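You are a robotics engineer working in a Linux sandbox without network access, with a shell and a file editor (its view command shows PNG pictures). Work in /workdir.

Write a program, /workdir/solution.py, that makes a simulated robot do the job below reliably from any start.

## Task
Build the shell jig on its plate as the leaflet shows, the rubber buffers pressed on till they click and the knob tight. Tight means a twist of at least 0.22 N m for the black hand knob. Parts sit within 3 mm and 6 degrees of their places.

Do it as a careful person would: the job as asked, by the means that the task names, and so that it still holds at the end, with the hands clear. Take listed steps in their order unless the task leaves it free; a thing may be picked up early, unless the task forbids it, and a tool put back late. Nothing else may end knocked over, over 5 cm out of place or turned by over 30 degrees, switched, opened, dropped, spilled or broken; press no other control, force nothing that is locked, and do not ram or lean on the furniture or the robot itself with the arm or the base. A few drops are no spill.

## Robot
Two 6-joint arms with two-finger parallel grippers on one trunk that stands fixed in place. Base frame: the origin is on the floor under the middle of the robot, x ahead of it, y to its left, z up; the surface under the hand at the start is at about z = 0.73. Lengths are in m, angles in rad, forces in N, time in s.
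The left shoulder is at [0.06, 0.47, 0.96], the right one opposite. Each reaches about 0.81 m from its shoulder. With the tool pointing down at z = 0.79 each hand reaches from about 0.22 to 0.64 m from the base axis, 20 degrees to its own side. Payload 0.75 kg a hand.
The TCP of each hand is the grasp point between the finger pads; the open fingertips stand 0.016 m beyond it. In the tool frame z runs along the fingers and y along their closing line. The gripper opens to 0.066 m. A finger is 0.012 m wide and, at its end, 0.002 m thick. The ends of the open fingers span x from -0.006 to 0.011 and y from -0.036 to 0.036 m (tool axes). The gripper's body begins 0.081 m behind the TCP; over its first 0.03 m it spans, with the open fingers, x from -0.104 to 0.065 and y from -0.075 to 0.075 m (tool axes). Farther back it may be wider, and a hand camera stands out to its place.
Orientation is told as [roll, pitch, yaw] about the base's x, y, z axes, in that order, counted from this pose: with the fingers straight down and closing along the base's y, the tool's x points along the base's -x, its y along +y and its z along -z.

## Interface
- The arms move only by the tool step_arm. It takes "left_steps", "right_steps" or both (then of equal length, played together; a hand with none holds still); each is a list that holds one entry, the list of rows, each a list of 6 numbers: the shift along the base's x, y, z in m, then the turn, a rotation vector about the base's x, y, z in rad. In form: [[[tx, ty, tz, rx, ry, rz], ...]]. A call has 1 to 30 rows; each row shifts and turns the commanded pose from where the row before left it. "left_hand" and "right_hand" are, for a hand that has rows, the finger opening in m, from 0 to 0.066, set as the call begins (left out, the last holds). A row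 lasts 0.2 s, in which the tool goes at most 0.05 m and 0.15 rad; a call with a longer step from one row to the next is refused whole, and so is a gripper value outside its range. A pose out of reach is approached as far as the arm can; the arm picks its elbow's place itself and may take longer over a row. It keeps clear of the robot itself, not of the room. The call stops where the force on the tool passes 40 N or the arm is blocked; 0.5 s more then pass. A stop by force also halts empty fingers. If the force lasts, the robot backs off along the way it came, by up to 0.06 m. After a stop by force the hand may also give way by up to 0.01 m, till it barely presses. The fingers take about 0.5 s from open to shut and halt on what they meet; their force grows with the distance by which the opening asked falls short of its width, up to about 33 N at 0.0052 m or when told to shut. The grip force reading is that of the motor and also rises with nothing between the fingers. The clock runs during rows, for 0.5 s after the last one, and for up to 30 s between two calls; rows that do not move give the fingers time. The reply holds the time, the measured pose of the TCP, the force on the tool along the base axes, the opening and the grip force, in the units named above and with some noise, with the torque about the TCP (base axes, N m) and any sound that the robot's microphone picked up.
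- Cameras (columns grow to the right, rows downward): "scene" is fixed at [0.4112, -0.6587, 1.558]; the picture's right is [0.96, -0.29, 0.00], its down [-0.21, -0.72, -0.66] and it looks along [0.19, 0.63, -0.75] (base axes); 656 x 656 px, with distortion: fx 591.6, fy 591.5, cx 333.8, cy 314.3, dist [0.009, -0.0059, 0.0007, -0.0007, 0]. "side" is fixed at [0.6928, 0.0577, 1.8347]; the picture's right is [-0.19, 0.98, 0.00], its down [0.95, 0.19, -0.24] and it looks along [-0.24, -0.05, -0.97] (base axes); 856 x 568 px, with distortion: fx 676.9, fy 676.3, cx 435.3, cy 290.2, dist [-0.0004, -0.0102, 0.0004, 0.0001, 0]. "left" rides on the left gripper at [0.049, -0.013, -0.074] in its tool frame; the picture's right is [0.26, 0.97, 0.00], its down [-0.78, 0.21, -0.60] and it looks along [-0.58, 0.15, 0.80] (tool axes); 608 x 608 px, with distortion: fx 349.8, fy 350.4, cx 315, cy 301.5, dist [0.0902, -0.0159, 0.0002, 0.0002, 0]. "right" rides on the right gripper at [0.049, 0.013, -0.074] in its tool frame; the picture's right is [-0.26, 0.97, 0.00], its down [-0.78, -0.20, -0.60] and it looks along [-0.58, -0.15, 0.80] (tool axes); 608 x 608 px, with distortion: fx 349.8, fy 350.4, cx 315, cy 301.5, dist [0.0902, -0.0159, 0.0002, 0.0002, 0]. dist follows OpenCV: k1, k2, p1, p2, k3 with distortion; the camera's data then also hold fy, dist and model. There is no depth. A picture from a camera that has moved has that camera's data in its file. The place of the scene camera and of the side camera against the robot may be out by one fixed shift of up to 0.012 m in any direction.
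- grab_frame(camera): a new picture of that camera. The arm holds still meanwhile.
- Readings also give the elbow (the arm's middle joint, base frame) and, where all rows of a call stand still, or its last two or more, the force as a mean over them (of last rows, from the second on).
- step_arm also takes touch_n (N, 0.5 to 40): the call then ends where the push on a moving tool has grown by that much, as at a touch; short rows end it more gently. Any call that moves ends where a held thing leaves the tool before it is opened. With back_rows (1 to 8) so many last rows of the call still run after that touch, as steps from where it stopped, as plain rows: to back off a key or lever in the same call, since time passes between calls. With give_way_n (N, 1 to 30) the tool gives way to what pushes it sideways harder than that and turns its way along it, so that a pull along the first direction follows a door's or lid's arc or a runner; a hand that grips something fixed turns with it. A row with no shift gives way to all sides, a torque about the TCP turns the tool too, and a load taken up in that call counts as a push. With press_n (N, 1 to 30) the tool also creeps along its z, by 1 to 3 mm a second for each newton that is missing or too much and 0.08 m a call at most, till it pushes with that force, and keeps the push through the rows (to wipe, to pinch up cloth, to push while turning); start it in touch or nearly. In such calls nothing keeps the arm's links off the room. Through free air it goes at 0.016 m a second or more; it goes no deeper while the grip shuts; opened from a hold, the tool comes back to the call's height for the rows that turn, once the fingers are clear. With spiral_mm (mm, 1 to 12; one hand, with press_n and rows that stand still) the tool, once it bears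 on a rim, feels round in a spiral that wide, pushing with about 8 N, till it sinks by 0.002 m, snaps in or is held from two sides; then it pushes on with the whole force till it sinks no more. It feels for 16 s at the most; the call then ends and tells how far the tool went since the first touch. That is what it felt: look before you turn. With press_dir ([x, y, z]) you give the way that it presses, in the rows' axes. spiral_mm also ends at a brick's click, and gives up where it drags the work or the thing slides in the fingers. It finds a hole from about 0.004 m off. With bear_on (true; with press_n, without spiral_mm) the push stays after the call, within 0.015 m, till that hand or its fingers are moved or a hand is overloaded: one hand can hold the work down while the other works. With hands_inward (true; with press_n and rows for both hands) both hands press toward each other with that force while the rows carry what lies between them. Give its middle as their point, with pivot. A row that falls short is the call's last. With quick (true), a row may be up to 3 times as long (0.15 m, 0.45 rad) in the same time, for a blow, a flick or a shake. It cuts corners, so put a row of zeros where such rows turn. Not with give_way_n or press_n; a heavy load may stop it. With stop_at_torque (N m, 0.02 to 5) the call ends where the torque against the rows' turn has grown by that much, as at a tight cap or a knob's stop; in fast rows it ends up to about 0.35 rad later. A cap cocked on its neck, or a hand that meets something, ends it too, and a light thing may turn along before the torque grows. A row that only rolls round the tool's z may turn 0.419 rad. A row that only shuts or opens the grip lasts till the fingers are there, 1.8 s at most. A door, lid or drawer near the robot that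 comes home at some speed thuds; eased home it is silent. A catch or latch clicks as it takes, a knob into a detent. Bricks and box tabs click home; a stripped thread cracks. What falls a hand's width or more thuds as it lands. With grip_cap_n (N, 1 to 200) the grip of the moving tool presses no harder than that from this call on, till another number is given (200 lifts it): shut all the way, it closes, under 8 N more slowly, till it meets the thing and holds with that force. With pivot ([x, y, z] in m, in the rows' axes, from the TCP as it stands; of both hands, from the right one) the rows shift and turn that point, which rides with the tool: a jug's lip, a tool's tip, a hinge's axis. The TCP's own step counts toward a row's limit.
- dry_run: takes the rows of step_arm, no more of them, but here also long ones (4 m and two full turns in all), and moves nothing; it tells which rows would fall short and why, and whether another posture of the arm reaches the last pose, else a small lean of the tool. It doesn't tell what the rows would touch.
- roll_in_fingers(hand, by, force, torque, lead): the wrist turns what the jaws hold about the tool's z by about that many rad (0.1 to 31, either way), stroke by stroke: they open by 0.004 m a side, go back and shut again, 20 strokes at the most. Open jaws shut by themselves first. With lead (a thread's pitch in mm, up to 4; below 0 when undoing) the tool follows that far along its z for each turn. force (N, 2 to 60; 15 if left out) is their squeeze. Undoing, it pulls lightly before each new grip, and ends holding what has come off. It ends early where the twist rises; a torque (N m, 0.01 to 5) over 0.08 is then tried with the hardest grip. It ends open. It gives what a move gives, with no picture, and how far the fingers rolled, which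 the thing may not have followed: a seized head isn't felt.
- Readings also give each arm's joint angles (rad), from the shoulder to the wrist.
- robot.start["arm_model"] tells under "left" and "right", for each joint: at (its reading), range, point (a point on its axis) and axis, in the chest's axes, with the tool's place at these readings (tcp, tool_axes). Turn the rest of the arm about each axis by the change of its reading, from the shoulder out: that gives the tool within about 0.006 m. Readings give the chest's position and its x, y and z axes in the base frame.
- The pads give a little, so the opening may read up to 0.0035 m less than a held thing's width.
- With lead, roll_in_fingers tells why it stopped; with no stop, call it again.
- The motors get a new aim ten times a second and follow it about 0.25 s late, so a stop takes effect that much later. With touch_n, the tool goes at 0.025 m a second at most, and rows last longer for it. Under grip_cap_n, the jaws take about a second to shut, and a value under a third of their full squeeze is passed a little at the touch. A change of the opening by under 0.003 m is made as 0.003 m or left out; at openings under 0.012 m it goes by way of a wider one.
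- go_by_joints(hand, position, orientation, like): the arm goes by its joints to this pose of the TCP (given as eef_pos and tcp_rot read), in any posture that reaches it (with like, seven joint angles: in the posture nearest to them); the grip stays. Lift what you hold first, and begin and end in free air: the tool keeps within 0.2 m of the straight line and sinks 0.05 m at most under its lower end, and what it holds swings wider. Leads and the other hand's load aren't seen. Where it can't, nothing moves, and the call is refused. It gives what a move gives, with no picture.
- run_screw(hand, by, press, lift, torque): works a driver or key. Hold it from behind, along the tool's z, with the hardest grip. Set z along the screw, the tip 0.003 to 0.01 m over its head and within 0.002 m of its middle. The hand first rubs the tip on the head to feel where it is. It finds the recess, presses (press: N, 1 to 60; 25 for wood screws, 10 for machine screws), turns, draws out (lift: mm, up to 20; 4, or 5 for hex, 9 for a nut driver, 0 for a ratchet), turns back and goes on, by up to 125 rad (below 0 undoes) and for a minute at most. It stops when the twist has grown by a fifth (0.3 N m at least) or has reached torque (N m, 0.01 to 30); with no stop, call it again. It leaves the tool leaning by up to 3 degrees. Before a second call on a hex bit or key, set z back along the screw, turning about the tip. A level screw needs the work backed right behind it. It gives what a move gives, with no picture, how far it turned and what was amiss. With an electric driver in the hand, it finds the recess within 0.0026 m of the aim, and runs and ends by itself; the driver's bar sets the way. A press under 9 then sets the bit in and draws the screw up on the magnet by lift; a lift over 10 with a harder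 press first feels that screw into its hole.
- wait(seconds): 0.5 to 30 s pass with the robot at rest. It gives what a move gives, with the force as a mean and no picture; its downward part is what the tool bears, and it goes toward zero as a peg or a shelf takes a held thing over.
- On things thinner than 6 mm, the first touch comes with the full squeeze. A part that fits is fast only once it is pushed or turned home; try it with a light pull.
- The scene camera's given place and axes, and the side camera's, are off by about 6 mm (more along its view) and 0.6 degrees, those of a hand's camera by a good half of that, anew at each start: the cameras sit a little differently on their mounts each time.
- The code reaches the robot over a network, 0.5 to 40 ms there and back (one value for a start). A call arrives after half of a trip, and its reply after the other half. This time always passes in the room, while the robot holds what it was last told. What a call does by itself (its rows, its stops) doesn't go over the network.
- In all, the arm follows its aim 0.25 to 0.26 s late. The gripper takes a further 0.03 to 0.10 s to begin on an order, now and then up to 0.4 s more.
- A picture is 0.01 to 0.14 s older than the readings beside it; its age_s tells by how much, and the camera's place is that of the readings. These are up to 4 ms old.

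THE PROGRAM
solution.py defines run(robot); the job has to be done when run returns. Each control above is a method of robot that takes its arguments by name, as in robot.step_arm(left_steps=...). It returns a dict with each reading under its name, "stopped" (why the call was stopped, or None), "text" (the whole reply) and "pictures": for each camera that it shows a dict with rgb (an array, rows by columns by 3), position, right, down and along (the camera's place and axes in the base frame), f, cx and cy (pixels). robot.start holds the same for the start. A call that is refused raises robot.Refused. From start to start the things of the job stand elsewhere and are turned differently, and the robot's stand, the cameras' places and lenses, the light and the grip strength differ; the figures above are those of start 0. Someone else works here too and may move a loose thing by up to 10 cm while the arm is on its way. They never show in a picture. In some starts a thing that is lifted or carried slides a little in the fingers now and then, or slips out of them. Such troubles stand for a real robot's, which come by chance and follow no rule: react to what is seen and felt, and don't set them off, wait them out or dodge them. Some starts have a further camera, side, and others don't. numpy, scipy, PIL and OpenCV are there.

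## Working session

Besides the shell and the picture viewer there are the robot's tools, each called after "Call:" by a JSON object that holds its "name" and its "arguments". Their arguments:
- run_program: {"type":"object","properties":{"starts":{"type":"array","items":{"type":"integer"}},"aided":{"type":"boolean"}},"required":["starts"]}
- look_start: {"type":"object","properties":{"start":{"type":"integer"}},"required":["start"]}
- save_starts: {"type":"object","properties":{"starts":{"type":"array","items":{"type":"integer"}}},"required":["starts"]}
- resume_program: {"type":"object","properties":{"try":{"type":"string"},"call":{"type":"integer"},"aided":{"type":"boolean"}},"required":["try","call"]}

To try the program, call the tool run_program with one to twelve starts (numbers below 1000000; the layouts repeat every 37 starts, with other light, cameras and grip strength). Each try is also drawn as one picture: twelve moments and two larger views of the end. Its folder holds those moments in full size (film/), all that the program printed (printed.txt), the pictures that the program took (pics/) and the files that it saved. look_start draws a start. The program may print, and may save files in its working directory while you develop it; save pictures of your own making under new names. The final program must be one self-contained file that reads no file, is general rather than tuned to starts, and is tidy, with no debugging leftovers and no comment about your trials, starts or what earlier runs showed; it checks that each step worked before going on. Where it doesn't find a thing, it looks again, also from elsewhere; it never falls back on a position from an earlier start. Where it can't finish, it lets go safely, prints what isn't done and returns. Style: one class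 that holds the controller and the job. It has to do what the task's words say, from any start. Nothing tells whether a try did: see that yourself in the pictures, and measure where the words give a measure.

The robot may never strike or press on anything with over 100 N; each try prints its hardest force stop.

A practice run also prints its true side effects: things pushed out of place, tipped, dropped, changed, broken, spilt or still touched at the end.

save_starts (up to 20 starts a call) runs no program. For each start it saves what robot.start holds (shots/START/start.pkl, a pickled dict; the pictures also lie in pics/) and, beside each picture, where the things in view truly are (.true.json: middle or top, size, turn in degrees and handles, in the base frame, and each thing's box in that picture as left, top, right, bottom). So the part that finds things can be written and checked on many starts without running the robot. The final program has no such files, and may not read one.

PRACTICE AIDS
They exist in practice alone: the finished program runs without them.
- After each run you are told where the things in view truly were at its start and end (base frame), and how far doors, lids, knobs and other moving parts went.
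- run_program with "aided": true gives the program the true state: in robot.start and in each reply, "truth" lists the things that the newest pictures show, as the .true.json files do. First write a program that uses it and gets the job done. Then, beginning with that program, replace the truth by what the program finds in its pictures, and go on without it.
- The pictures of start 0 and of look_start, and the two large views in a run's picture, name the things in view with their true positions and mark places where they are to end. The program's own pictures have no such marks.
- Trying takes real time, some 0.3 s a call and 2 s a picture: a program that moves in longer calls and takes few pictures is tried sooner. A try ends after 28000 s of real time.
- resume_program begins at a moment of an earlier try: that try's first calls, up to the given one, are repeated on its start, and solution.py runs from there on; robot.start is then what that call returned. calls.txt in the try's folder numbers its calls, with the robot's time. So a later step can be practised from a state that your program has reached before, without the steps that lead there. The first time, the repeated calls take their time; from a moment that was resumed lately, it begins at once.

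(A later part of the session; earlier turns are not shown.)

```bash
cd /workdir && cat src/g4*.py src/g5*.py src/g6*.py src/g7*.py
```

```text
# ---------------------------------------------------------------- the kit (mm)
# The board's frame lies on the mat under the middle of the jig; a part's lies in the middle of its foot.
MAT, MAT_THICK = (-176.5, 138.5, -404.5, 405), 12
PLATE, PLATE_TOP = (-100, 100, -203.3, 170.2), 14.7
BLOCK, BLOCK_TOP = (84.9, 124.7, -375.2, -245.5), 11.7
PLATE_LABEL, MAT_LABEL = (-88.9, -71, -187.9, -112.9), (-176.5, -162.3, -75.4, 75.4)
POST_Y, STUD_Y, PIN_Y, STUD_HIGH = 148.2, -158.3, -186.3, 41.3
SLOT_X, RIB_Y, PEG_X = 24, 62, 56
SHELF = {'low rib': 72.1, 'tall rib': 94.9}
RACK = ('low rib', 'tall rib', 'low rib', 'long rib', 'long rib')
RACK_X, RACK_Y, RACK_PITCH, RACK_HIGH, RACK_AREA = -10, 216, 43, 21.5, (-70, 50, 200, 405)
SHELL = (98, 125, 135)
UPRIGHT = pose(turn(EX * np.pi / 2))


def bore(r, x, y, top, bottom, chamfer=1.2):
    return lathe([(r + chamfer, top), (r, top - chamfer), (r, bottom)], x, y)


def board_shape():
    plate = [slab(oblong(*PLATE, 8), 0, PLATE_TOP), bore(5.2, 0, POST_Y, PLATE_TOP, 4),
             bore(4.2, 0, PIN_Y, PLATE_TOP, 4)]
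    for x in (-SLOT_X, SLOT_X):
        plate.append([ring(oblong(x - 6.4 - wider, x + 6.4 + wider, -60.6 - wider, 60.6 + wider), PLATE_TOP - deep)
                      for wider, deep in ((1.2, 0), (0, 1.2), (0, 10.7))])
    block = [slab(oblong(*BLOCK, 3), 0, BLOCK_TOP), bore(5.2, 104, -270.8, BLOCK_TOP, 2, 0.1),
             bore(4.2, 104, -345.1, BLOCK_TOP, 2, 0.1)]
    stud = [lathe([(3.9, PLATE_TOP), (3.9, PLATE_TOP + STUD_HIGH - 1), (2.9, PLATE_TOP + STUD_HIGH)], 0, STUD_Y)]
    cheeks = [slab(oblong(-12, 12, -3.2, 3.2) + (RACK_X + x, RACK_Y + RACK_PITCH * k + y), 0, RACK_HIGH)
              for k in range(len(RACK)) for x in (-45, 45) for y in (-10.2, 10.2)]
    printed = [[ring(oblong(*PLATE_LABEL), PLATE_TOP)], [ring(oblong(*MAT_LABEL), 0)], [ring(oblong(*MAT), 0)]]
    board = shape((plate, STILL, 1.5, 0.7), (block, STILL, 1.5, 0.7), (stud, STILL, 1.5, 0.5),
                  (cheeks, STILL, 2, 0.8), (printed, STILL, 2, None))
    low, high = np.reshape((*MAT, -MAT_THICK, 0), (3, 2)).T / 1000
    board.solids.append((STILL, Record(grid=np.ones((1, 1, 1), bool), low=low + 0.0006, high=high - 0.0006, size=1)))
    return board


def arc(wide, high, x0, x1, n):
    t = np.linspace(np.arccos(x0 / wide), np.arccos(x1 / wide), n)
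    return np.c_[wide * np.cos(t), high * np.sin(t)]


def rib_piece(half):
    return [slab(np.vstack([half, half[::-1] * (-1, 1)]), -6, 6)], UPRIGHT, 2, 0.6


def long_rib_shape():
    wide, high = np.array(SHELL[1:]) * np.sqrt(1 - (SLOT_X / SHELL[0]) ** 2)
    slot, floor, chamfer = 6.3, 54.6, 3

    def lip(x, lower=0.0):
        return x, high * np.sqrt(1 - (x / wide) ** 2) - chamfer - lower

    return shape(rib_piece(np.vstack([
        [(60, -10), (60, 0)], arc(wide, high, wide, RIB_Y + slot + chamfer, 16),
        [lip(RIB_Y + slot, 1.5), (RIB_Y + slot, floor), (RIB_Y - slot, floor), lip(RIB_Y - slot)],
        arc(wide, high, RIB_Y - slot - chamfer, slot + chamfer, 8), [lip(slot), (slot, floor)]])))


def cross_rib_shape(kind, y):
    wide, high = np.array(SHELL[::2]) * np.sqrt(1 - (y / SHELL[1]) ** 2)
    shelf, slot, wall = SHELF[kind], 6.5, 43
    half = np.vstack([[(SLOT_X - slot, 0), (SLOT_X - slot, 55.8), (SLOT_X + slot, 55.8), (SLOT_X + slot, 0)],
                      arc(wide, high, wide, wide * np.sqrt(1 - (shelf / high) ** 2), 12), [(wall, shelf)],
                      arc(wide, high, wall, 3, 9)])
    pegs = [lathe([(3.8, shelf), (3.8, shelf + 9), (2.8, shelf + 10)], x) for x in (-PEG_X, PEG_X)]
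    return shape(rib_piece(half), (pegs, STILL, 1.5, 0.5))


def star(inset):
    a = np.arange(60) * np.pi / 30
    r = np.interp(np.abs(wrap(5 * a - np.pi / 2)), np.linspace(0, np.pi, 7), (19.7, 19.6, 19.2, 18.4, 17.5, 17.1, 16.9)) - inset
    return np.c_[r * np.cos(a), r * np.sin(a)]


def kit_shapes():
    def small(*lofts):
        return shape((lofts, STILL, 1, 0.4))

    buffer = lathe([(4, 10), (4, 0.5), (4.5, 0), (10, 0), (10, 14), (7, 17)])
    return {
        'board': board_shape(),
        'long rib': long_rib_shape(),
        'tall rib': cross_rib_shape('tall rib', 0),
        'low rib': cross_rib_shape('low rib', RIB_Y),
        'buffer': small(buffer),
        'squeezed buffer': small([level * (0.975, 0.925, 0.975) + 0.2 * EZ for level in buffer]),
        'post': small(lathe([(4, 0), (5, 1), (5, 10), (10, 10), (10, 38), (8, 40)])),
        'pin': small(lathe([(3, 0), (4, 1), (4, 10), (7, 10), (7, 28), (4, 28), (4, 37), (3, 38)])),
        'sleeve': small(lathe([(9, 0), (9, 18)]), lathe([(5.4, 18), (4.4, 17), (4.4, 1), (5.4, 0)])),
        'strap': small(slab(oblong(-36.5, 36.5, -13, 13, 3), 0, 12),
                       bore(4.4, 3.5, 0, 12, 0), bore(4.4, -24.6, 0, 12, 0)),
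        'knob': small(lathe([(8.2, 0), (8.2, 9.3)]), [ring(star(0), 9.3), ring(star(0), 21.3), ring(star(2.7), 24)]),
    }


# ---------------------------------------------------------------- the hand (mm, tool frame)
OPEN, SHUT = 0.066, 0.004
# Cuts through a finger: z, x from and to, and y from and to, counted outward from its pad.
FINGER = ((17, -2.3, 7.7, 0, 1.75), (-30, -18.7, 17.2, 4.35, 22), (-47, -23, 23, 6, 23.5), (-51.5, -24, 32, 6.5, 22),
          (-68, -16, 22, 5.5, 29))


def finger_rings(sign):
    return [ring(oblong(x0, x1, *sorted((sign * y0, sign * y1))), z) for z, x0, x1, y0, y1 in FINGER[::-1]]


def fingertips_shape(gap):
    """The outlines of both fingers' ends, by which a hand's camera finds how it sits."""
    tips = shape(*(([finger_rings(sign)[-2:]], pose(p=sign * gap / 2 * EY), 0.6, None) for sign in (-1, 1)))
    tips.sharp[:] = False
    at_root = tips.point[:, 2] < (FINGER[1][0] + 0.5) / 1000
    tips.one[at_root] = tips.two[at_root]
    return tips


def skin_points(rings, step):
    """Points all over a surface through rings."""
    levels = [a + (b - a) * t for a, b in zip(rings, rings[1:])
              for t in np.linspace(0, 1, 2 + int(abs(b[0, 2] - a[0, 2]) / step))]
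    return thinned(np.vstack([loft_edges([level], step)[0] for level in levels]), step) / 1000


FINGER_SKIN = np.vstack([skin_points(finger_rings(1)[-2:], 2.5), skin_points(finger_rings(1)[:-1], 5)])
PALM = [skin_points(slab(oblong(-27, 20, -75, 75), -100, -75), 8),
        skin_points(slab(oblong(-111, -30, -31, 31), -148, -90), 9),
        skin_points(slab(oblong(20, 64, -25, 25), -93, -71), 6),
        skin_points(slab(circle(38), -235, -100), 14)]


def hand_skin(*gaps):
    """Points all over the hand, with the fingers at each of the gaps."""
    finger = np.vstack([FINGER_SKIN + gap / 2 * EY for gap in gaps])
    return np.vstack([finger, finger * (1, -1, 1), *PALM])


def hand_mask(view, hand, gap, whole=False):
    """Which pixels of a view the fingers of a hand fill, or the whole hand."""
    pieces = [loft_edges(piece, 2)[0] / 1000 + sign * gap / 2 * EY
              for sign in (-1, 1) for piece in zip(finger_rings(sign), finger_rings(sign)[1:])]
    mask = np.zeros(view.hidden.shape, np.uint8)
    for points in pieces + PALM * whole:
        local = apply(inverse(view.T) @ hand, points)
        pixels = project(view, apply(hand, points[local[:, 2] > 0.4 * np.linalg.norm(local, axis=1)]))
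        if len(pixels) > 2:
            cv2.fillConvexPoly(mask, cv2.convexHull(np.round(pixels).astype(np.int32)), 1)
    return cv2.dilate(mask, np.ones((7, 7), np.uint8)) > 0




# The height map: its corner and size in the board's frame, how far the hands may go ahead and to the
# left, and the margins that it tells apart (mm).
MAP_CORNER, MAP_SIZE, BOUNDS = (-420, -680), (700, 1330), (240, 600)
MARGINS = (0, 1, 2, 3, 5, 8, 12, 16)
TABLE_TOP, TRUNK_FRONT, TRUNK_TOP = 0.73, 0.185, 0.835


# ---------------------------------------------------------------- how the small parts look
# For each kind: its colour, the radius of its patch of that colour, the height of its middle (mm).
LOOKS = {'knob': ('black or brass', 18, 15), 'buffer': ('black', 10, 8.5), 'post': ('red', 11, 24), 'sleeve': ('brass', 8, 9),
         'strap': ('blue', 20, 6), 'pin': ('steel', 6.5, 19)}
CAMERAS = ('scene', 'side', 'left', 'right')
SAME_BOTH_WAYS = ('pin', 'sleeve')
SEEK_AREA = (-222, 220, -565, 450)
SEEK_SPOTS = ((-110, -340), (-20, -420), (90, -330), (-30, -260), (130, -190), (-150, -190), (-150, -30), (140, -30),
              (-150, 140), (130, 140), (0, 300), (-120, -500), (110, -500))
SLANTS = ((0, 0), (0.7, 0.15), (-0.7, 0.15))
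LEVELS = np.array([-MAT_THICK, 0, BLOCK_TOP, PLATE_TOP]) / 1000


def colour_masks(view, mat_colour):
    """Which pixels have the colour of which parts, judged against the colour of the mat."""
    red, green, blue = np.log(np.maximum(cv2.GaussianBlur(view.image, (0, 0), 1.0), 3) / mat_colour).transpose(2, 0, 1)
    light, warm, lush = (red + green + blue) / 3, red - blue, green - (red + blue) / 2
    shade = np.clip(128 + 100 * light, 0, 255).astype(np.uint8)
    black = ((light < -0.8) | (light < -0.2) & (lush < -0.07)) & (np.abs(warm) < 0.35)
    brass = (lush > 0.02) & (warm > 0.85)
    return {'black': black, 'brass': brass, 'black or brass': black | brass,
            'red': (lush < -0.35) & (warm > 0.6),
            'blue': warm < -0.4,
            'steel': (lush < -0.055) & (np.abs(warm) < 0.24) & (light > -0.3),
            'uneven': cv2.absdiff(shade, cv2.medianBlur(shade, 61)) > 10}


def colour_shares(view, part):
    """How much of the area within a part's outline has its colour, and how much of a band around it."""
    hull = cv2.convexHull(np.round(project(view, apply(part.T, part.shape.outline))).astype(np.int32))
    inside = cv2.fillConvexPoly(np.zeros(view.hidden.shape, np.uint8), hull, 1)
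    areas = (inside > 0) & ~view.hidden, (cv2.dilate(inside, np.ones((9, 9), np.uint8)) > inside) & ~view.hidden
    return [(view.masks[LOOKS[part.kind][0]] & area).sum() / (area.sum() + 1) for area in areas]


def within(box, points, wider=0):
    """Which points (m) lie over a box (mm)."""
    x, y = points[..., 0] * 1000, points[..., 1] * 1000
    return (x > box[0] - wider) & (x < box[1] + wider) & (y > box[2] - wider) & (y < box[3] + wider)


def patches(mask, seen, radius):
    """Cells of a map around which a patch of about that radius stands out."""
    def mean(r):
        return cv2.GaussianBlur((mask & seen).astype(np.float32), (0, 0), r) / np.maximum(
            cv2.GaussianBlur(seen.astype(np.float32), (0, 0), r), 0.1)

    inner = mean(0.6 * radius)
    response = inner - 1.15 * mean(1.2 * radius)
    peaks = (response == cv2.dilate(response, np.ones((2 * int(radius) + 1,) * 2))) & (response > 0.2) & (inner > 0.5)
    peaks &= cv2.GaussianBlur(seen.astype(np.float32), (0, 0), 0.6 * radius) > 0.8
    return sorted(map(tuple, np.argwhere(peaks)), key=lambda cell: -response[cell])


def ways_to_lie(kind):
    """Axes that a part may have, and whether it then rests on a level face."""
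    spins = {'strap': range(0, 360, 10), 'knob': range(18, 90, 12)}.get(kind, [0])
    tilts = [0] if kind == 'strap' else range(0, 91 if kind in SAME_BOTH_WAYS else 181, 30)
    return [(Rotation.from_euler('ZYZ', (heading, tilt, spin), degrees=True).as_matrix(), tilt % 90 == 0)
            for tilt in tilts for heading in range(0, 360, {0: 360, 90: 15, 180: 360}.get(tilt, 30))
            for spin in spins[::3 if tilt % 180 else 1]]


def middle(body):
    return apply(body.T, EZ * LOOKS[body.kind][2] / 1000 if body.kind in LOOKS else body.shape.outline.mean(0))


# How far a part may be from a first guess and from where it was last seen, as a twist about its middle:
# one that rests on a level face (True), and one that leans (False). And how far one may be that sits in its place.
GUESS_SPREAD = {True: np.diag([0.004, 0.004, 0.2, 0.004, 0.004, 0.0007]) ** 2,
                False: np.diag([0.2, 0.2, 0.2, 0.005, 0.005, 0.005]) ** 2}
FOLLOWING_SPREAD = {True: np.diag([0.004, 0.004, 0.05, 0.002, 0.002, 0.0005]) ** 2,
                    False: np.diag([0.04, 0.04, 0.04, 0.0015, 0.0015, 0.0015]) ** 2}
SEATED_SPREAD = np.diag([0.01, 0.01, 0.005, 0.0005, 0.0005, 0.002]) ** 2
TURNED_SPREAD = np.diag([0.01, 0.01, 0.4, 0.0007, 0.0007, 0.003]) ** 2
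BOARD_SPREAD = np.diag([0.008, 0.008, 0.04, 0.07, 0.07, 0.008]) ** 2
# The play of a cross rib in the jig, and that of a rib that has fallen back into the rack.
HOST_SPREAD = np.diag([0.006, 0.006, 0.008, 0.0007, 0.0007, 0.0007]) ** 2
RACKED_SPREAD = np.diag([0.04, 0.05, 0.02, 0.018, 0.002, 0.004]) ** 2


def is_plain(part):
    """Whether the view that a part was last fitted to leaves no doubt that it is there."""
    return part.score > 0.42 and part.contrast > (0.15 if part.kind == 'pin' else 0.5)


# ---------------------------------------------------------------- how the parts are held
WIDTH, RIB_THICK = {'buffer': 20, 'post': 20, 'pin': 14, 'sleeve': 18, 'strap': 26, 'knob': 37}, 12
LENGTH = {'buffer': 17, 'post': 40, 'pin': 38, 'sleeve': 18}
MASS = {'long rib': 0.15, 'tall rib': 0.12, 'low rib': 0.09, 'strap': 0.05, 'sleeve': 0.03, 'pin': 0.03, 'post': 0.03}
# Heights at which the pads may meet a small part (mm), the best one first.
PAD_HEIGHTS = {'buffer': (8.5, 10, 11.5, 7, 13, 4.5), 'post': (28, 22), 'pin': (19, 22, 16), 'sleeve': (10, 12, 8, 6),
               'strap': (7.5, 9), 'knob': (16, 18, 14)}
FULL_GRIP, LIGHT_GRIP, SLIPPING_GRIP = 200, 8, 18
# How far a part may sit from where it was taken, and how far if it has slid, as a twist about the pads.
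GRIP_SPREAD = np.diag([0.012, 0.02, 0.012, 0.001, 0.0005, 0.001]) ** 2
SLID_SPREAD = np.diag([0.008, 0.1, 0.008, 0.004, 0.0004, 0.004]) ** 2


def grip(R, pad, cost, width, force=FULL_GRIP, perch=False):
    """A way to hold a part: the hand's pose in the part's frame, from its axes and the place of its pads (mm),
    what speaks against it, and how wide the part is there."""
    return Record(H=pose(R, np.array(pad) / 1000 - R @ PAD), cost=cost, width=width / 1000, force=force, perch=perch)


def leaning(leans):
    return [tool_axes(0, np.radians(lean), roll) for lean in leans for roll in (0, np.pi)]


def small_grips(kind):
    """Grips across a small part and, for one that lies against an edge, on its ends."""
    leans = {'strap': range(-48, 49, 6), 'knob': range(-174, 181, 6)}.get(kind, [15, 21, 27, *range(0, 181, 6)])
    across = [grip(R, (x, 1.1 * (kind == 'knob'), z), 0.3 * k + abs(x) / 10, WIDTH[kind])
              for k, z in enumerate(PAD_HEIGHTS[kind]) for x in ((0, -12, 12) if kind == 'strap' else (0,))
              for R in leaning(leans)]
    ends = [grip(R, EZ * LENGTH[kind] / 2 - 2 * R[:, 2], 5, LENGTH[kind])
            for R in (turn(EX * np.pi / 2), turn(-EX * np.pi / 2)) if kind in LENGTH]
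    return across + ends + (perch_grips() if kind == 'buffer' else [])


def face_grips(rib, leans, step):
    """Grips on a rib's faces: best deep within its outline and near its middle, with the palm well clear of it."""
    solid = rib.solids[0][1]
    face = np.pad(np.uint8(solid.grid[len(solid.grid) // 2]), 60)
    whole = np.maximum.accumulate(cv2.morphologyEx(face, cv2.MORPH_CLOSE, np.ones((1, 35)))[::-1])[::-1]
    on_face, deep, clear = (ndimage.distance_transform_edt(mask) * solid.size * 1000 for mask in (face, whole, 1 - whole))

    def at(image, points):
        return ndimage.map_coordinates(image, 60 + ((points[:, ::2] - solid.low[:2]) / solid.size).T[::-1], order=0, mode='nearest')

    pads = np.array([(x, 0, z) for x in range(-72, 73, step) for z in range(36, 120, 8)])
    palm = np.vstack([points[np.abs(points[:, 1]) < 0.012] for points in PALM])
    found = [grip(R, pad, abs(pad[0]) / 20 + 3 * (17 / depth) ** 2 - 1.5, RIB_THICK)
             for pad, edge, depth in zip(pads, at(on_face, pads / 1000), at(deep, pads / 1000)) if edge > 6.5 and 14 < depth < 46
             for R in leaning(leans)]
    for way in found:
        way.cost += 25 / max(at(clear, apply(way.H, palm)).min(), 1)
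    return [way for way in found if way.cost < 8]


def perch_grips():
    """Grips high on a buffer and near the pads' edge, which leave the hand most room behind the jig.
    With a light squeeze the buffer also stays wedged between fingers that are tipped sideways."""
    return [grip(R, (0, -0.05 * wedge, 14) - 1.5 * R[:, 0], 2 + abs(wedge) / 4, WIDTH['buffer'],
                 LIGHT_GRIP if wedge else FULL_GRIP, True)
            for wedge, lean in product((0, -12, 12), range(18, 39, 2))
            for R in [turn(EX * np.radians(wedge)) @ tool_axes(0, np.radians(lean))]]


def likenesses(kind):
    """The turns of a part that make no difference to it."""
    count = {'strap': 1, 'knob': 5}.get(kind, 72 if kind == 'buffer' else 36 if kind in PAD_HEIGHTS else 2)
    spins = [pose(turn(EZ * 2 * np.pi * k / count)) for k in range(count)]
    if kind in SAME_BOTH_WAYS:
        spins += [spin @ pose(turn(EX * np.pi), EZ * LOOKS[kind][2] / 500) for spin in spins]
    return spins


def strain(arm, hands, shift):
    """What speaks against the postures for these poses of a hand, each with a shift: joints near their limits,
    above all a stretched elbow, and a twisted wrist."""
    hands = np.array(hands)
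    hands[:, :3, 3] += shift - arm.error[BASE]
    q = joints_for(arm.side, hands) - arm.error[ZERO]
    spare = np.maximum(np.minimum(q - LOWEST, HIGHEST - q), 0)
    cost = 2 * np.maximum(1 - spare / 0.3, 0).sum(1) + 1.2 / (spare[:, 2] + 0.16) + 0.3 * np.abs(q[:, [3, 5]]).sum(1)
    return np.where(spare.min(1) < 0.035, np.inf, cost)


# ---------------------------------------------------------------- the leaflet
BACK_OFF, HOVER = 0.035, 0.02
PERCH, PERCH_SKEWS, LYING_SKEWS = 0.005, np.radians(range(-18, 19, 2)), np.radians((0, -12, 12, -22, 22))
PITCH, KNOB_OPENING, KNOB_STEP = 0.00125, 0.054, np.radians(12)
# The twists (N m) that tell a knob that is down and one that is tight, with room for the wrist's friction.
SEATED_TWIST, TIGHT_TWIST = 0.21, 0.43
# By how much the fingers may be opened wider than a part, and what speaks against that and against a tight margin (mm).
SPARES = {0.012: 0, 0.007: 1, 0.004: 2.5}
CRAMPED = {-1: np.inf, 0: np.inf, 1: 6, 2: 2, 3: 0.7}
# What a stop on the mat is worth in such terms, and where on the board no part should be left while the jig grows.
STOP_COST = 4
BUILDING_SITE = (-105, 240, -150, 200)


def place(kind, at, entries=(), points=((0, 0, 0),), heading=0.0, host=None):
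    """Where a part goes (mm, on the board or on the part at the place `host`), how high above that it meets
    each mouth that it has to enter, and which of its points must be in line there."""
    return Record(kind=kind, T=pose(turn(EZ * heading), np.array(at) / 1000), entries=np.array(entries) / 1000,
                  points=np.array(points) / 1000, host=host, part=None, done=False)


def leaflet():
    """The places of all parts, in the order in which they are filled."""
    tab, slots = ((-60, 0, -10), (60, 0, -10)), ((-SLOT_X, 0, 0), (SLOT_X, 0, 0))
    long_ribs = [place('long rib', (x, 0, PLATE_TOP), [10], tab, np.pi / 2) for x in (SLOT_X, -SLOT_X)]
    cross_ribs = [place(kind, (0, y, PLATE_TOP), [top, 54.6], slots)
                  for kind, y, top in (('tall rib', 0, 130), ('low rib', -RIB_Y, 113), ('low rib', RIB_Y, 113))]
    buffers = [place('buffer', (x, 0, SHELF[cross_ribs[k].kind]), [10], host=cross_ribs[k])
               for x in (PEG_X, -PEG_X) for k in (1, 0, 2)]
    return long_ribs + cross_ribs + buffers + [
        place('post', (0, POST_Y, PLATE_TOP - 10), [10]),
        place('sleeve', (0, STUD_Y, PLATE_TOP), [STUD_HIGH]),
        place('pin', (0, PIN_Y, PLATE_TOP - 10), [10]),
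        place('strap', (0, STUD_Y - 3.5, PLATE_TOP + 18), [STUD_HIGH - 18], ((3.5, 0, 0), (-24.6, 0, 0)), np.pi / 2),
        place('knob', (0, STUD_Y, PLATE_TOP + 30), [STUD_HIGH - 30])]
```

```bash
cd /workdir && cat src/c1*.py src/c2*.py src/c3*.py
```

```text
class JigBuilder:
    """Drives the two arms and builds the shell jig."""

    def __init__(self, robot):
        self.robot = robot
        self.reading = robot.start
        self.shapes = kit_shapes()
        self.grips = {kind: small_grips(kind) for kind in LOOKS}
        self.grips.update({kind: face_grips(self.shapes[kind], range(-50, 51, 5), 6) for kind in set(RACK)})
        self.bodies = []
        self.board = None
        self.ground = None
        self.map = None
        self.clicked = False
        self.places = leaflet()
        self.lost = {}
        self.arms = [Record(side=side, error=np.zeros(len(ERROR_SPREAD)), spread=np.diag(ERROR_SPREAD ** 2 + 1e-14),
                            q=None, aim=None, way=None, trim=np.zeros((3, 6)), opening=OPEN, gap=OPEN, mount=None,
                            held=None, source=None, taken=None, grip=None, load=0.0,
                            mat_colour=np.array([115.0, 134, 123]))
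                     for side in SHOULDER]
        self.left, self.right = self.arms
        self.read(robot.start)

    # ------------------------------------------------------------ moving
    def read(self, reply):
        self.reading = reply
        self.clicked |= any(line.startswith('heard') and ('snap' in line or 'click' in line)
                            for line in reply.get('text', '').splitlines())
        for arm in self.arms:
            q = np.array(reply[arm.side + '_joint angles'])[[0, 1, 3, 4, 5, 6]] * MIRROR[arm.side]
            T, axes, places = chain(arm.side, q)
            q += np.linalg.pinv(np.cross(axes, T[:3, 3] - places).T) @ (reply[arm.side + '_eef_pos'] - T[:3, 3])
            if arm.q is not None:
                kept = np.exp(-np.sqrt(np.abs(q - arm.q).sum() / 0.1))
                arm.error[REST] *= kept
                arm.spread[REST] *= kept
                arm.spread[:, REST] *= kept
                arm.spread[REST, REST] += np.diag(ERROR_SPREAD[REST] ** 2) * (1 - kept ** 2)
            arm.q, arm.gap = q, reply[arm.side + '_finger_gap']
            if arm.held:
                arm.held.T = self.hand(arm) @ arm.grip

    def other(self, arm):
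        return self.right if arm is self.left else self.left

    def hand(self, arm, q=None):
        return true_hand(arm.side, arm.q if q is None else q, arm.error, arm.load)

    def joints(self, arm, T):
        return joints_to_read(arm.side, T, arm.error, arm.load)

    def reaches(self, arm, T):
        q = self.joints(arm, T)
        return bool(((q > LOWEST) & (q < HIGHEST)).all())

    def pose_read(self, arm):
        R = Rotation.from_euler('xyz', self.reading[arm.side + '_tcp_rot']).as_matrix()
        return pose(R @ tool_axes(0, 0), self.reading[arm.side + '_eef_pos'])

    def slack(self, arm):
        """The aim with which an arm stays where it is and pushes on nothing."""
        return chain(arm.side, arm.q + usual_lag(arm.side, arm.q, 0, arm.load))[0]

    def command(self, arm, T):
        """Send an arm by its joints to a pose, which is then known to be its aim."""
        arm.aim = T
        angles = Rotation.from_matrix(T[:3, :3] @ tool_axes(0, 0).T).as_euler('xyz')
        like = np.insert(joints_for(arm.side, T) * MIRROR[arm.side], 2, 0)
        self.read(self.robot.go_by_joints(hand=arm.side, position=T[:3, 3].tolist(), orientation=angles.tolist(),
                                          like=like.tolist()))

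    def settle(self, arm):
        """Make an arm's aim known again after a stop."""
        with suppress(self.robot.Refused):
            self.command(arm, self.slack(arm))

    def send(self, arm, aims, pause=1, opening=None, **options):
        """Command the poses `aims` one after the other."""
        rows = []
        for aim in aims:
            twist = twist_between(aim, arm.aim)
            count = int(max(np.linalg.norm(twist[:3]) / 0.145, np.linalg.norm(twist[3:]) / 0.048)) + 1
            for _ in range(count):
                rows.append(np.roll(twist / count, 3).round(4).tolist())
                arm.aim = nudged(arm.aim, np.roll(rows[-1], 3))
        rows += [[0.0] * 6] * pause
        if opening is not None:
            options[arm.side + '_hand'] = float(np.clip(opening, 0, OPEN))
        for k in range(0, len(rows), 30):
            self.read(self.robot.step_arm(**{arm.side + '_steps': [rows[k:k + 30]]}, **options))
            stopped = self.reading['stopped']
            if stopped:
                self.settle(arm)
                raise RuntimeError('the %s arm was stopped: %s' % (arm.side, stopped))

    def drive(self, arm, path, **options):
        """Bring the joints through the readings `path`. Each is led by what it is going to trail;
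        one that has nowhere to go is left slack."""
        q, way, aims = arm.q, np.zeros(6, int), []
        for goal in path:
            moves = np.abs(goal - q) > 0.001
            way, q = np.where(moves, np.sign(goal - q), way).astype(int), np.where(moves, goal, q)
            aims.append(chain(arm.side, q + usual_lag(arm.side, q, way, arm.load) + arm.trim[way, range(6)])[0])
        arm.way = way
        self.send(arm, aims, **options)

    def glide(self, arm, *stops, step=0.006, **options):
        """Move the hand on straight lines through the poses `stops`."""
        vias = [via for ends in zip((self.hand(arm),) + stops, stops) for via in between(*ends, step)]
        self.drive(arm, [self.joints(arm, via) for via in vias], **options)

    def shift(self, arm, by, **options):
        self.glide(arm, shifted(self.hand(arm), by), **options)

    def come_in(self, arm, T, back, about):
        """Move to T from `back`. Shoulder, elbow and wrist only follow the aim's scatter together if each has
        some way to go, so the hand also turns a little about one of its points."""
        goal = self.joints(arm, T)
        normal = np.r_[turn(EZ * goal[0])[:, 1], 0, 0, 0]
        scatter = np.abs(self.joints(arm, nudged(T, 0.003 * normal)) - goal) + 0.001
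        starts = [shifted(nudged(T, angle * normal, apply(T, about)), back)
                  for angle in sorted(np.arange(-0.024, 0.025, 0.004), key=abs)]
        start = max(starts, key=lambda start: self.reaches(arm, start) * min(
            2.5, *(np.abs(self.joints(arm, start) - goal) / scatter)[[1, 2, 4]]))
        self.glide(arm, start, start, T, step=0.005)

    def arrive(self, arm, T, back, points=(PAD,), within=0.0008):
        """Come in to T from `back` till the given points of the hand are in line. The sticky joints repeat
        themselves only on the same way in, so each miss is taken as a trim for the next."""
        along = unit(back)
        for attempt in range(12):
            self.come_in(arm, T, back, np.mean(points, axis=0))
            miss = (self.joints(arm, T) - arm.q).clip(-0.012, 0.012) * (arm.way != 0)
            arm.trim[arm.way, range(6)] += max(0.7 - 0.15 * attempt, 0.35) * miss
            off = apply(T, points) - apply(self.hand(arm), points)
            off = np.linalg.norm(off - 0.7 * np.outer(off @ along, along), axis=1).max()
            if off < within * (1 + 0.1 * attempt):
                return
            if attempt and off > 0.007:
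                break
        raise RuntimeError('the %s hand does not come to its place' % arm.side)

    def swing(self, arm, start, end):
        """Joint readings on the plain way between two postures."""
        count = int(np.ceil(np.abs((end - start) * (1.4, 1.4, 1, 0.8, 0.8, 0.6)).max() / 0.06 + 1e-9))
        return [start + (end - start) * k / count for k in range(1, count + 1)]

    def set_fingers(self, arm, opening, **options):
        if opening != arm.opening:
            arm.opening = opening
            self.send(arm, [], pause=4, opening=opening, **options)

    def park_pose(self, arm):
        return pose(tool_axes(0, 0), SHOULDER[arm.side] * (1, 0.95, 1) + (0.25, 0, 0.08))

    # ------------------------------------------------------------ keeping clear
    def cells(self, points):
        """Cells of the height map under the points, and the points' heights over the mat (mm)."""
        local = apply(inverse(self.board.T), points) * 1000
        i, j = np.clip(local[:, :2] - MAP_CORNER + 0.5, 0, np.array(MAP_SIZE) - 1).astype(int).T
        return i, j, local[:, 2]

    def chart_ground(self):
        """The height map of what never moves: table, board, the robot's trunk and the bounds of the work place."""
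        x, y = np.indices(MAP_SIZE) + np.reshape(MAP_CORNER, (2, 1, 1))
        ahead, aside, _ = apply(self.board.T, np.stack([x, y, 0 * x], -1) / 1000).transpose(2, 0, 1)
        self.ground = np.full(MAP_SIZE, -MAT_THICK, np.float32)
        self.ground[(x > MAT[0]) & (x < MAT[1]) & (y > MAT[2]) & (y < MAT[3])] = 0
        self.ground[ahead < TRUNK_FRONT] = (TRUNK_TOP - self.board.T[2, 3]) * 1000
        arm_bases = np.hypot(ahead - SHOULDER['left'][0], np.abs(aside) - SHOULDER['left'][1]) < 0.09
        self.ground[arm_bases | (x > BOUNDS[0]) | (y > BOUNDS[1])] = 260
        self.mark(self.ground, self.board)

    def mark(self, height, body):
        i, j, z = self.cells(apply(body.T, body.shape.skin))
        np.maximum.at(height, (i, j), z.astype(np.float32))

    def chart(self, without=None):
        """Make the height maps of all that stands on the table, widened by each of the margins."""
        height = self.ground.copy()
        for body in self.bodies:
            if not any(body is other for other in (without, self.board, self.left.held, self.right.held)):
                self.mark(height, body)
        layers = []
        for r in range(MARGINS[-1] + 1):
            if r in MARGINS:
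                layers.append(height + np.float32(0.6 * r))
            height = cv2.dilate(height, cv2.getStructuringElement(cv2.MORPH_RECT if r % 2 else cv2.MORPH_CROSS, (3, 3)))
        self.map = cv2.merge(layers)

    def room(self, points):
        """The widest margin (mm) that all of the points keep; -1 if one is inside something."""
        i, j, z = self.cells(points)
        return ((-1,) + MARGINS)[int((z[:, None] > self.map[i, j]).all(0).sum())]

    def free(self, hands, points):
        """For many poses of a hand at once, whether these points of it are outside of everything."""
        i, j, z = self.cells((points @ hands[:, :3, :3].transpose(0, 2, 1) + hands[:, None, :3, 3]).reshape(-1, 3))
        return (z > self.map[i, j, 0]).reshape(len(hands), len(points)).all(1)

    def apart(self, arm, points, margin=0.02):
        """Whether the points keep clear of the other arm's hand and of what it holds."""
        other = self.other(arm)
        tree = cKDTree(apply(self.hand(other), self.moving_skin(other)))
        return np.isinf(tree.query(points, distance_upper_bound=margin)[0]).all()

    def moving_skin(self, arm, gap=None):
        """Points all over a hand and what it holds, with room for that to slide down."""
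        skin = hand_skin(arm.gap if gap is None else gap)
        if not arm.held:
            return skin
        load = apply(arm.grip, arm.held.shape.outline)
        return np.vstack([skin, load, load - self.hand(arm)[2, :3] * (0.025 if arm.held.kind in RACK else 0.003)])

    def raised(self, arm, T, height):
        """T lifted to a height, drawn toward the shoulder and tipped as far as the joints' ranges ask."""
        T = shifted(T, EZ * max(height - T[2, 3], 0))
        outward = unit((T[:3, 3] - WRIST_TO_TCP * T[:3, 2] - SHOULDER[arm.side]) * (1, 1, 0))
        for _ in range(20):
            if self.joints(arm, T)[2] > LOWEST[2] + 0.1:
                break
            T = shifted(T, -0.01 * outward)
        q = self.joints(arm, T)
        q[4] = min(q[4], HIGHEST[4] - 0.05)
        return self.hand(arm, q)

    def route(self, arm, here, T):
        """Joint readings along a clear way between two poses: the plain one, or one that goes over the top.
        The margin that it keeps grows with the distance from its ends."""
        skin, start = self.moving_skin(arm), self.joints(arm, here)
        ends = [(end, self.room(apply(end, skin))) for end in (here, T)]
        for height in (None, 0.06, 0.1, 0.14, 0.18, 0.22, 0.26, 0.3, 0.34):
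            stops = [] if height is None else [self.raised(arm, end, self.board.T[2, 3] + height) for end in (here, T)]
            if not all(self.reaches(arm, stop) for stop in stops):
                continue
            if stops:
                path = [self.joints(arm, via) for via in between(here, stops[0], 0.02)]
                path += path[-1:] + self.swing(arm, path[-1], self.joints(arm, stops[1]))
                path += path[-1:] + [self.joints(arm, via) for via in between(stops[1], T, 0.02)]
            else:
                path = self.swing(arm, start, self.joints(arm, T))
            checks = np.array([start] + path)
            hands = [self.hand(arm, q) for q in np.vstack([checks[1:], (checks[1:] + checks[:-1]) / 2])]
            growth = np.array([20, 20, 20, 100, 100, 20 if stops else 100])
            margins = (min(MARGINS[-2], *(0.6 * kept - 1.2 + np.linalg.norm(growth * twist_between(hand, end))
                                          for end, kept in ends)) for hand in hands)
            if (all(self.room(apply(hand, skin)) >= margin for hand, margin in zip(hands, margins))
                    and self.apart(arm, np.vstack([apply(hand, skin[::3]) for hand in hands]))):
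                return path
        return None

    def travel(self, arm, T, beside=False):
        """Take the hand to T through free air. The other arm makes way, unless this one is to work beside it."""
        if not beside and np.linalg.norm(self.hand(self.other(arm))[:3, 3] - T[:3, 3]) < 0.45:
            self.park(self.other(arm))
        self.chart()
        here, heading = self.hand(arm), heading_to(arm.side, T[:3, 3])
        detour = pose(tool_axes(heading, 0.4), SHOULDER[arm.side] + turn(EZ * heading) @ (0.42, 0, 0.1))
        for stops in ((here, T), (here, detour, T)):
            legs = [self.route(arm, *ends) for ends in zip(stops, stops[1:])]
            if None not in legs:
                arm.trim[:] = 0
                return self.drive(arm, sum(legs, []), pause=2)
        raise RuntimeError('no clear way for the %s arm' % arm.side)

    def leeway(self, arm, T, opening):
        """The margin that a hand keeps at T, with its fingers as they are and at an opening."""
        return min(self.room(apply(T, self.moving_skin(arm, gap))) for gap in (arm.gap, opening))

    def approach(self, arm, T, back, opening):
        """Travel to a pose at least `back` from T where the fingers have room, and set them. Tells how far back that is."""
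        self.chart()
        back = max((back + unit(back) * more for more in (0, 0.01, 0.02, 0.03, 0.045)),
                   key=lambda back: self.reaches(arm, shifted(T, back)) * min(10, 2 + self.leeway(arm, shifted(T, back), opening)))
        self.travel(arm, shifted(T, back))
        self.set_fingers(arm, opening)
        return back

    def park(self, arm):
        if np.linalg.norm(self.hand(arm)[:3, 3] - self.park_pose(arm)[:3, 3]) > 0.05:
            self.travel(arm, self.park_pose(arm), beside=True)

    # ------------------------------------------------------------ looking
    def picture(self, camera):
        return make_view(self.robot.grab_frame(camera=camera)['pictures'][camera])

    def body(self, kind, T, fixed=False, rests=True):
        return Record(kind=kind, shape=self.shapes[kind], T=T, fixed=fixed, rests=rests, placed=False, troubles=0, shunned={})

    def landmarks(self):
        return [body for body in self.bodies if body.fixed]

    def find_mount(self, arm):
        """Find how a hand's camera sits, from the outline of the open fingers in its picture."""
        view = make_view(self.robot.start['pictures'][arm.side])
        view.T, view.maps = inverse(self.pose_read(arm)) @ view.T, edge_maps(view)
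        tips = [Record(shape=fingertips_shape(arm.gap), T=STILL)]
        fit = search(view, tips, [], view.T[:3, 3], np.diag([0.005] * 3 + [0.003] * 3) ** 2, 2000)
        arm.mount = inverse(fit.motion) @ view.T
        return fit.score

    def lay_out(self, T):
        """Put the board, with the ribs in their rack, at T."""
        self.board = self.body('board', T, fixed=True)
        self.bodies = [self.board]
        for k, kind in enumerate(RACK):
            place = np.array([RACK_X, RACK_Y + RACK_PITCH * k, 10 * (kind == 'long rib')]) / 1000
            self.bodies.append(self.body(kind, T @ pose(p=place), fixed=True))

    def find_board(self, views):
        """Seek the board all over the table in front of the robot, and trust the view that shows it best."""
        self.lay_out(pose(p=(0.48, 0.05, TABLE_TOP + MAT_THICK / 1000)))
        centre, best = self.board.T[:3, 3], Record(score=0.3, motion=None)
        for view in views:
            if best.score < 0.5:
                view.maps = edge_maps(view)
                best = max(best, search(view, self.bodies, self.bodies, centre, BOARD_SPREAD, 30000),
                           key=lambda fit: fit.score)
        if best.motion is None:
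            raise RuntimeError('the plate is not to be seen')
        T = best.motion @ self.board.T
        self.lay_out(pose(turn(EZ * np.arctan2(T[1, 0], T[0, 0])), (*T[:2, 3], centre[2])))
        self.chart_ground()

    def look(self, arm):
        """A picture from a hand's camera. The jig's edges in it tell where the hand truly is, which is
        put down to the arm's errors."""
        view, other = self.picture(arm.side), self.other(arm)
        view.T = self.hand(arm) @ arm.mount
        view.hidden = hand_mask(view, self.hand(arm), arm.gap) | hand_mask(view, self.hand(other), other.gap, True)
        eye, view.maps = view.T[:3, 3], edge_maps(view)
        slopes = error_slopes(arm.side, arm.q, arm.error, arm.load, eye)
        spread = slopes @ arm.spread @ slopes.T
        reach = view.f[0] * np.sqrt(np.trace(spread[:3, :3]) + np.trace(spread[3:, 3:]) / 0.15 ** 2)
        if reach > 10:
            fit = search(view, self.landmarks(), self.bodies, eye, spread, 6000)
        else:
            fit = align(view, self.landmarks(), self.bodies, eye, spread, max(reach, 3))
        view.score = fit.score * (fit.score > 0.35 and fit.count > 40)
        if view.score:
            gain = arm.spread @ slopes.T @ np.linalg.inv(spread)
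            arm.spread -= gain @ (spread - fit.spread) @ gain.T
            view.T = inverse(fit.motion) @ view.T
            for _ in range(4):
                arm.error += gain @ twist_between(view.T, self.hand(arm) @ arm.mount)
        self.colours(arm, view)
        return view

    def see_held(self, arm, view):
        """Find in a hand's own view how a part sits between its pads: about as it was taken, or else
        as it has slid. Tells how well its edges agree."""
        hand, kind = self.hand(arm), arm.held.kind
        model = Record(shape=self.shapes.get('squeezed ' + kind, arm.held.shape), T=hand @ arm.taken)
        bodies = [model if body is arm.held else body for body in self.bodies]
        axes, about = np.kron(np.eye(2), hand[:3, :3]), apply(hand, PAD)
        down = unit(np.cross(np.cross(hand[:3, 1], -EZ), hand[:3, 1]))
        drops = [pose(p=down * deep) for deep in ((0, 0.005) if kind in LOOKS else (0, 0.009, 0.018, 0.027))]
        wedged = np.diag([0.4 * arm.source.H[2, 1], 0, 0, 0, 0, 0]) ** 2
        spreads = (axes @ (spread + wedged) @ axes.T for spread in (GRIP_SPREAD, SLID_SPREAD))
        fit, slid = find_again(view, model, bodies, about, *spreads, drops)
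        if fit.score > 0.35:
            arm.grip = inverse(hand) @ fit.motion @ model.T
        if slid:
            arm.taken = arm.grip
        arm.held.T = hand @ arm.grip
        return fit.score

    def viewpoint(self, arm, target, distance, swivel=0.0, lean=0.0, screens=()):
        """A reachable, clear pose in which the hand's camera sees the target, past the fingertips and the screens."""
        self.chart()
        spot = arm.mount[:3, 3] + distance * unit(np.array([0.008, 0, 0.017]) - arm.mount[:3, 3])
        for more, aside in sorted(product(np.arange(-0.5, 1, 0.05), np.arange(-0.9, 1, 0.3)),
                                  key=lambda change: np.hypot(change[0], 0.7 * change[1])):
            R = tool_axes(heading_to(arm.side, target) + swivel + aside, lean + more)
            T = pose(R, target - R @ spot)
            if (self.reaches(arm, T) and self.leeway(arm, T, OPEN) >= MARGINS[-2]
                    and not covered(apply(T, arm.mount[:3, 3]), target + ring(circle(0.008, n=6), 0), screens).any()):
                return T
        return None

    def calibrate(self, arm):
        """Show the plate to a hand's camera from several sides, to learn the arm's errors."""
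        inward = -np.sign(SHOULDER[arm.side][1])
        good = 0
        for distance, swivel, lean in ((0.36, 0, 0), (0.3, -0.6, 0.15), (0.28, 0.5, -0.15), (0.26, -0.2, 0.4),
                                       (0.34, -0.3, 0.2), (0.32, 0.3, 0.1)):
            T = self.viewpoint(arm, apply(self.board.T, (-0.02, -0.03 - 0.04 * inward, 0)), distance, swivel * inward, lean)
            if T is not None and good < 3:
                self.travel(arm, T)
                good += self.look(arm).score > 0.45
        if good < 3:
            raise RuntimeError("the %s hand's camera does not make out the plate" % arm.side)
```

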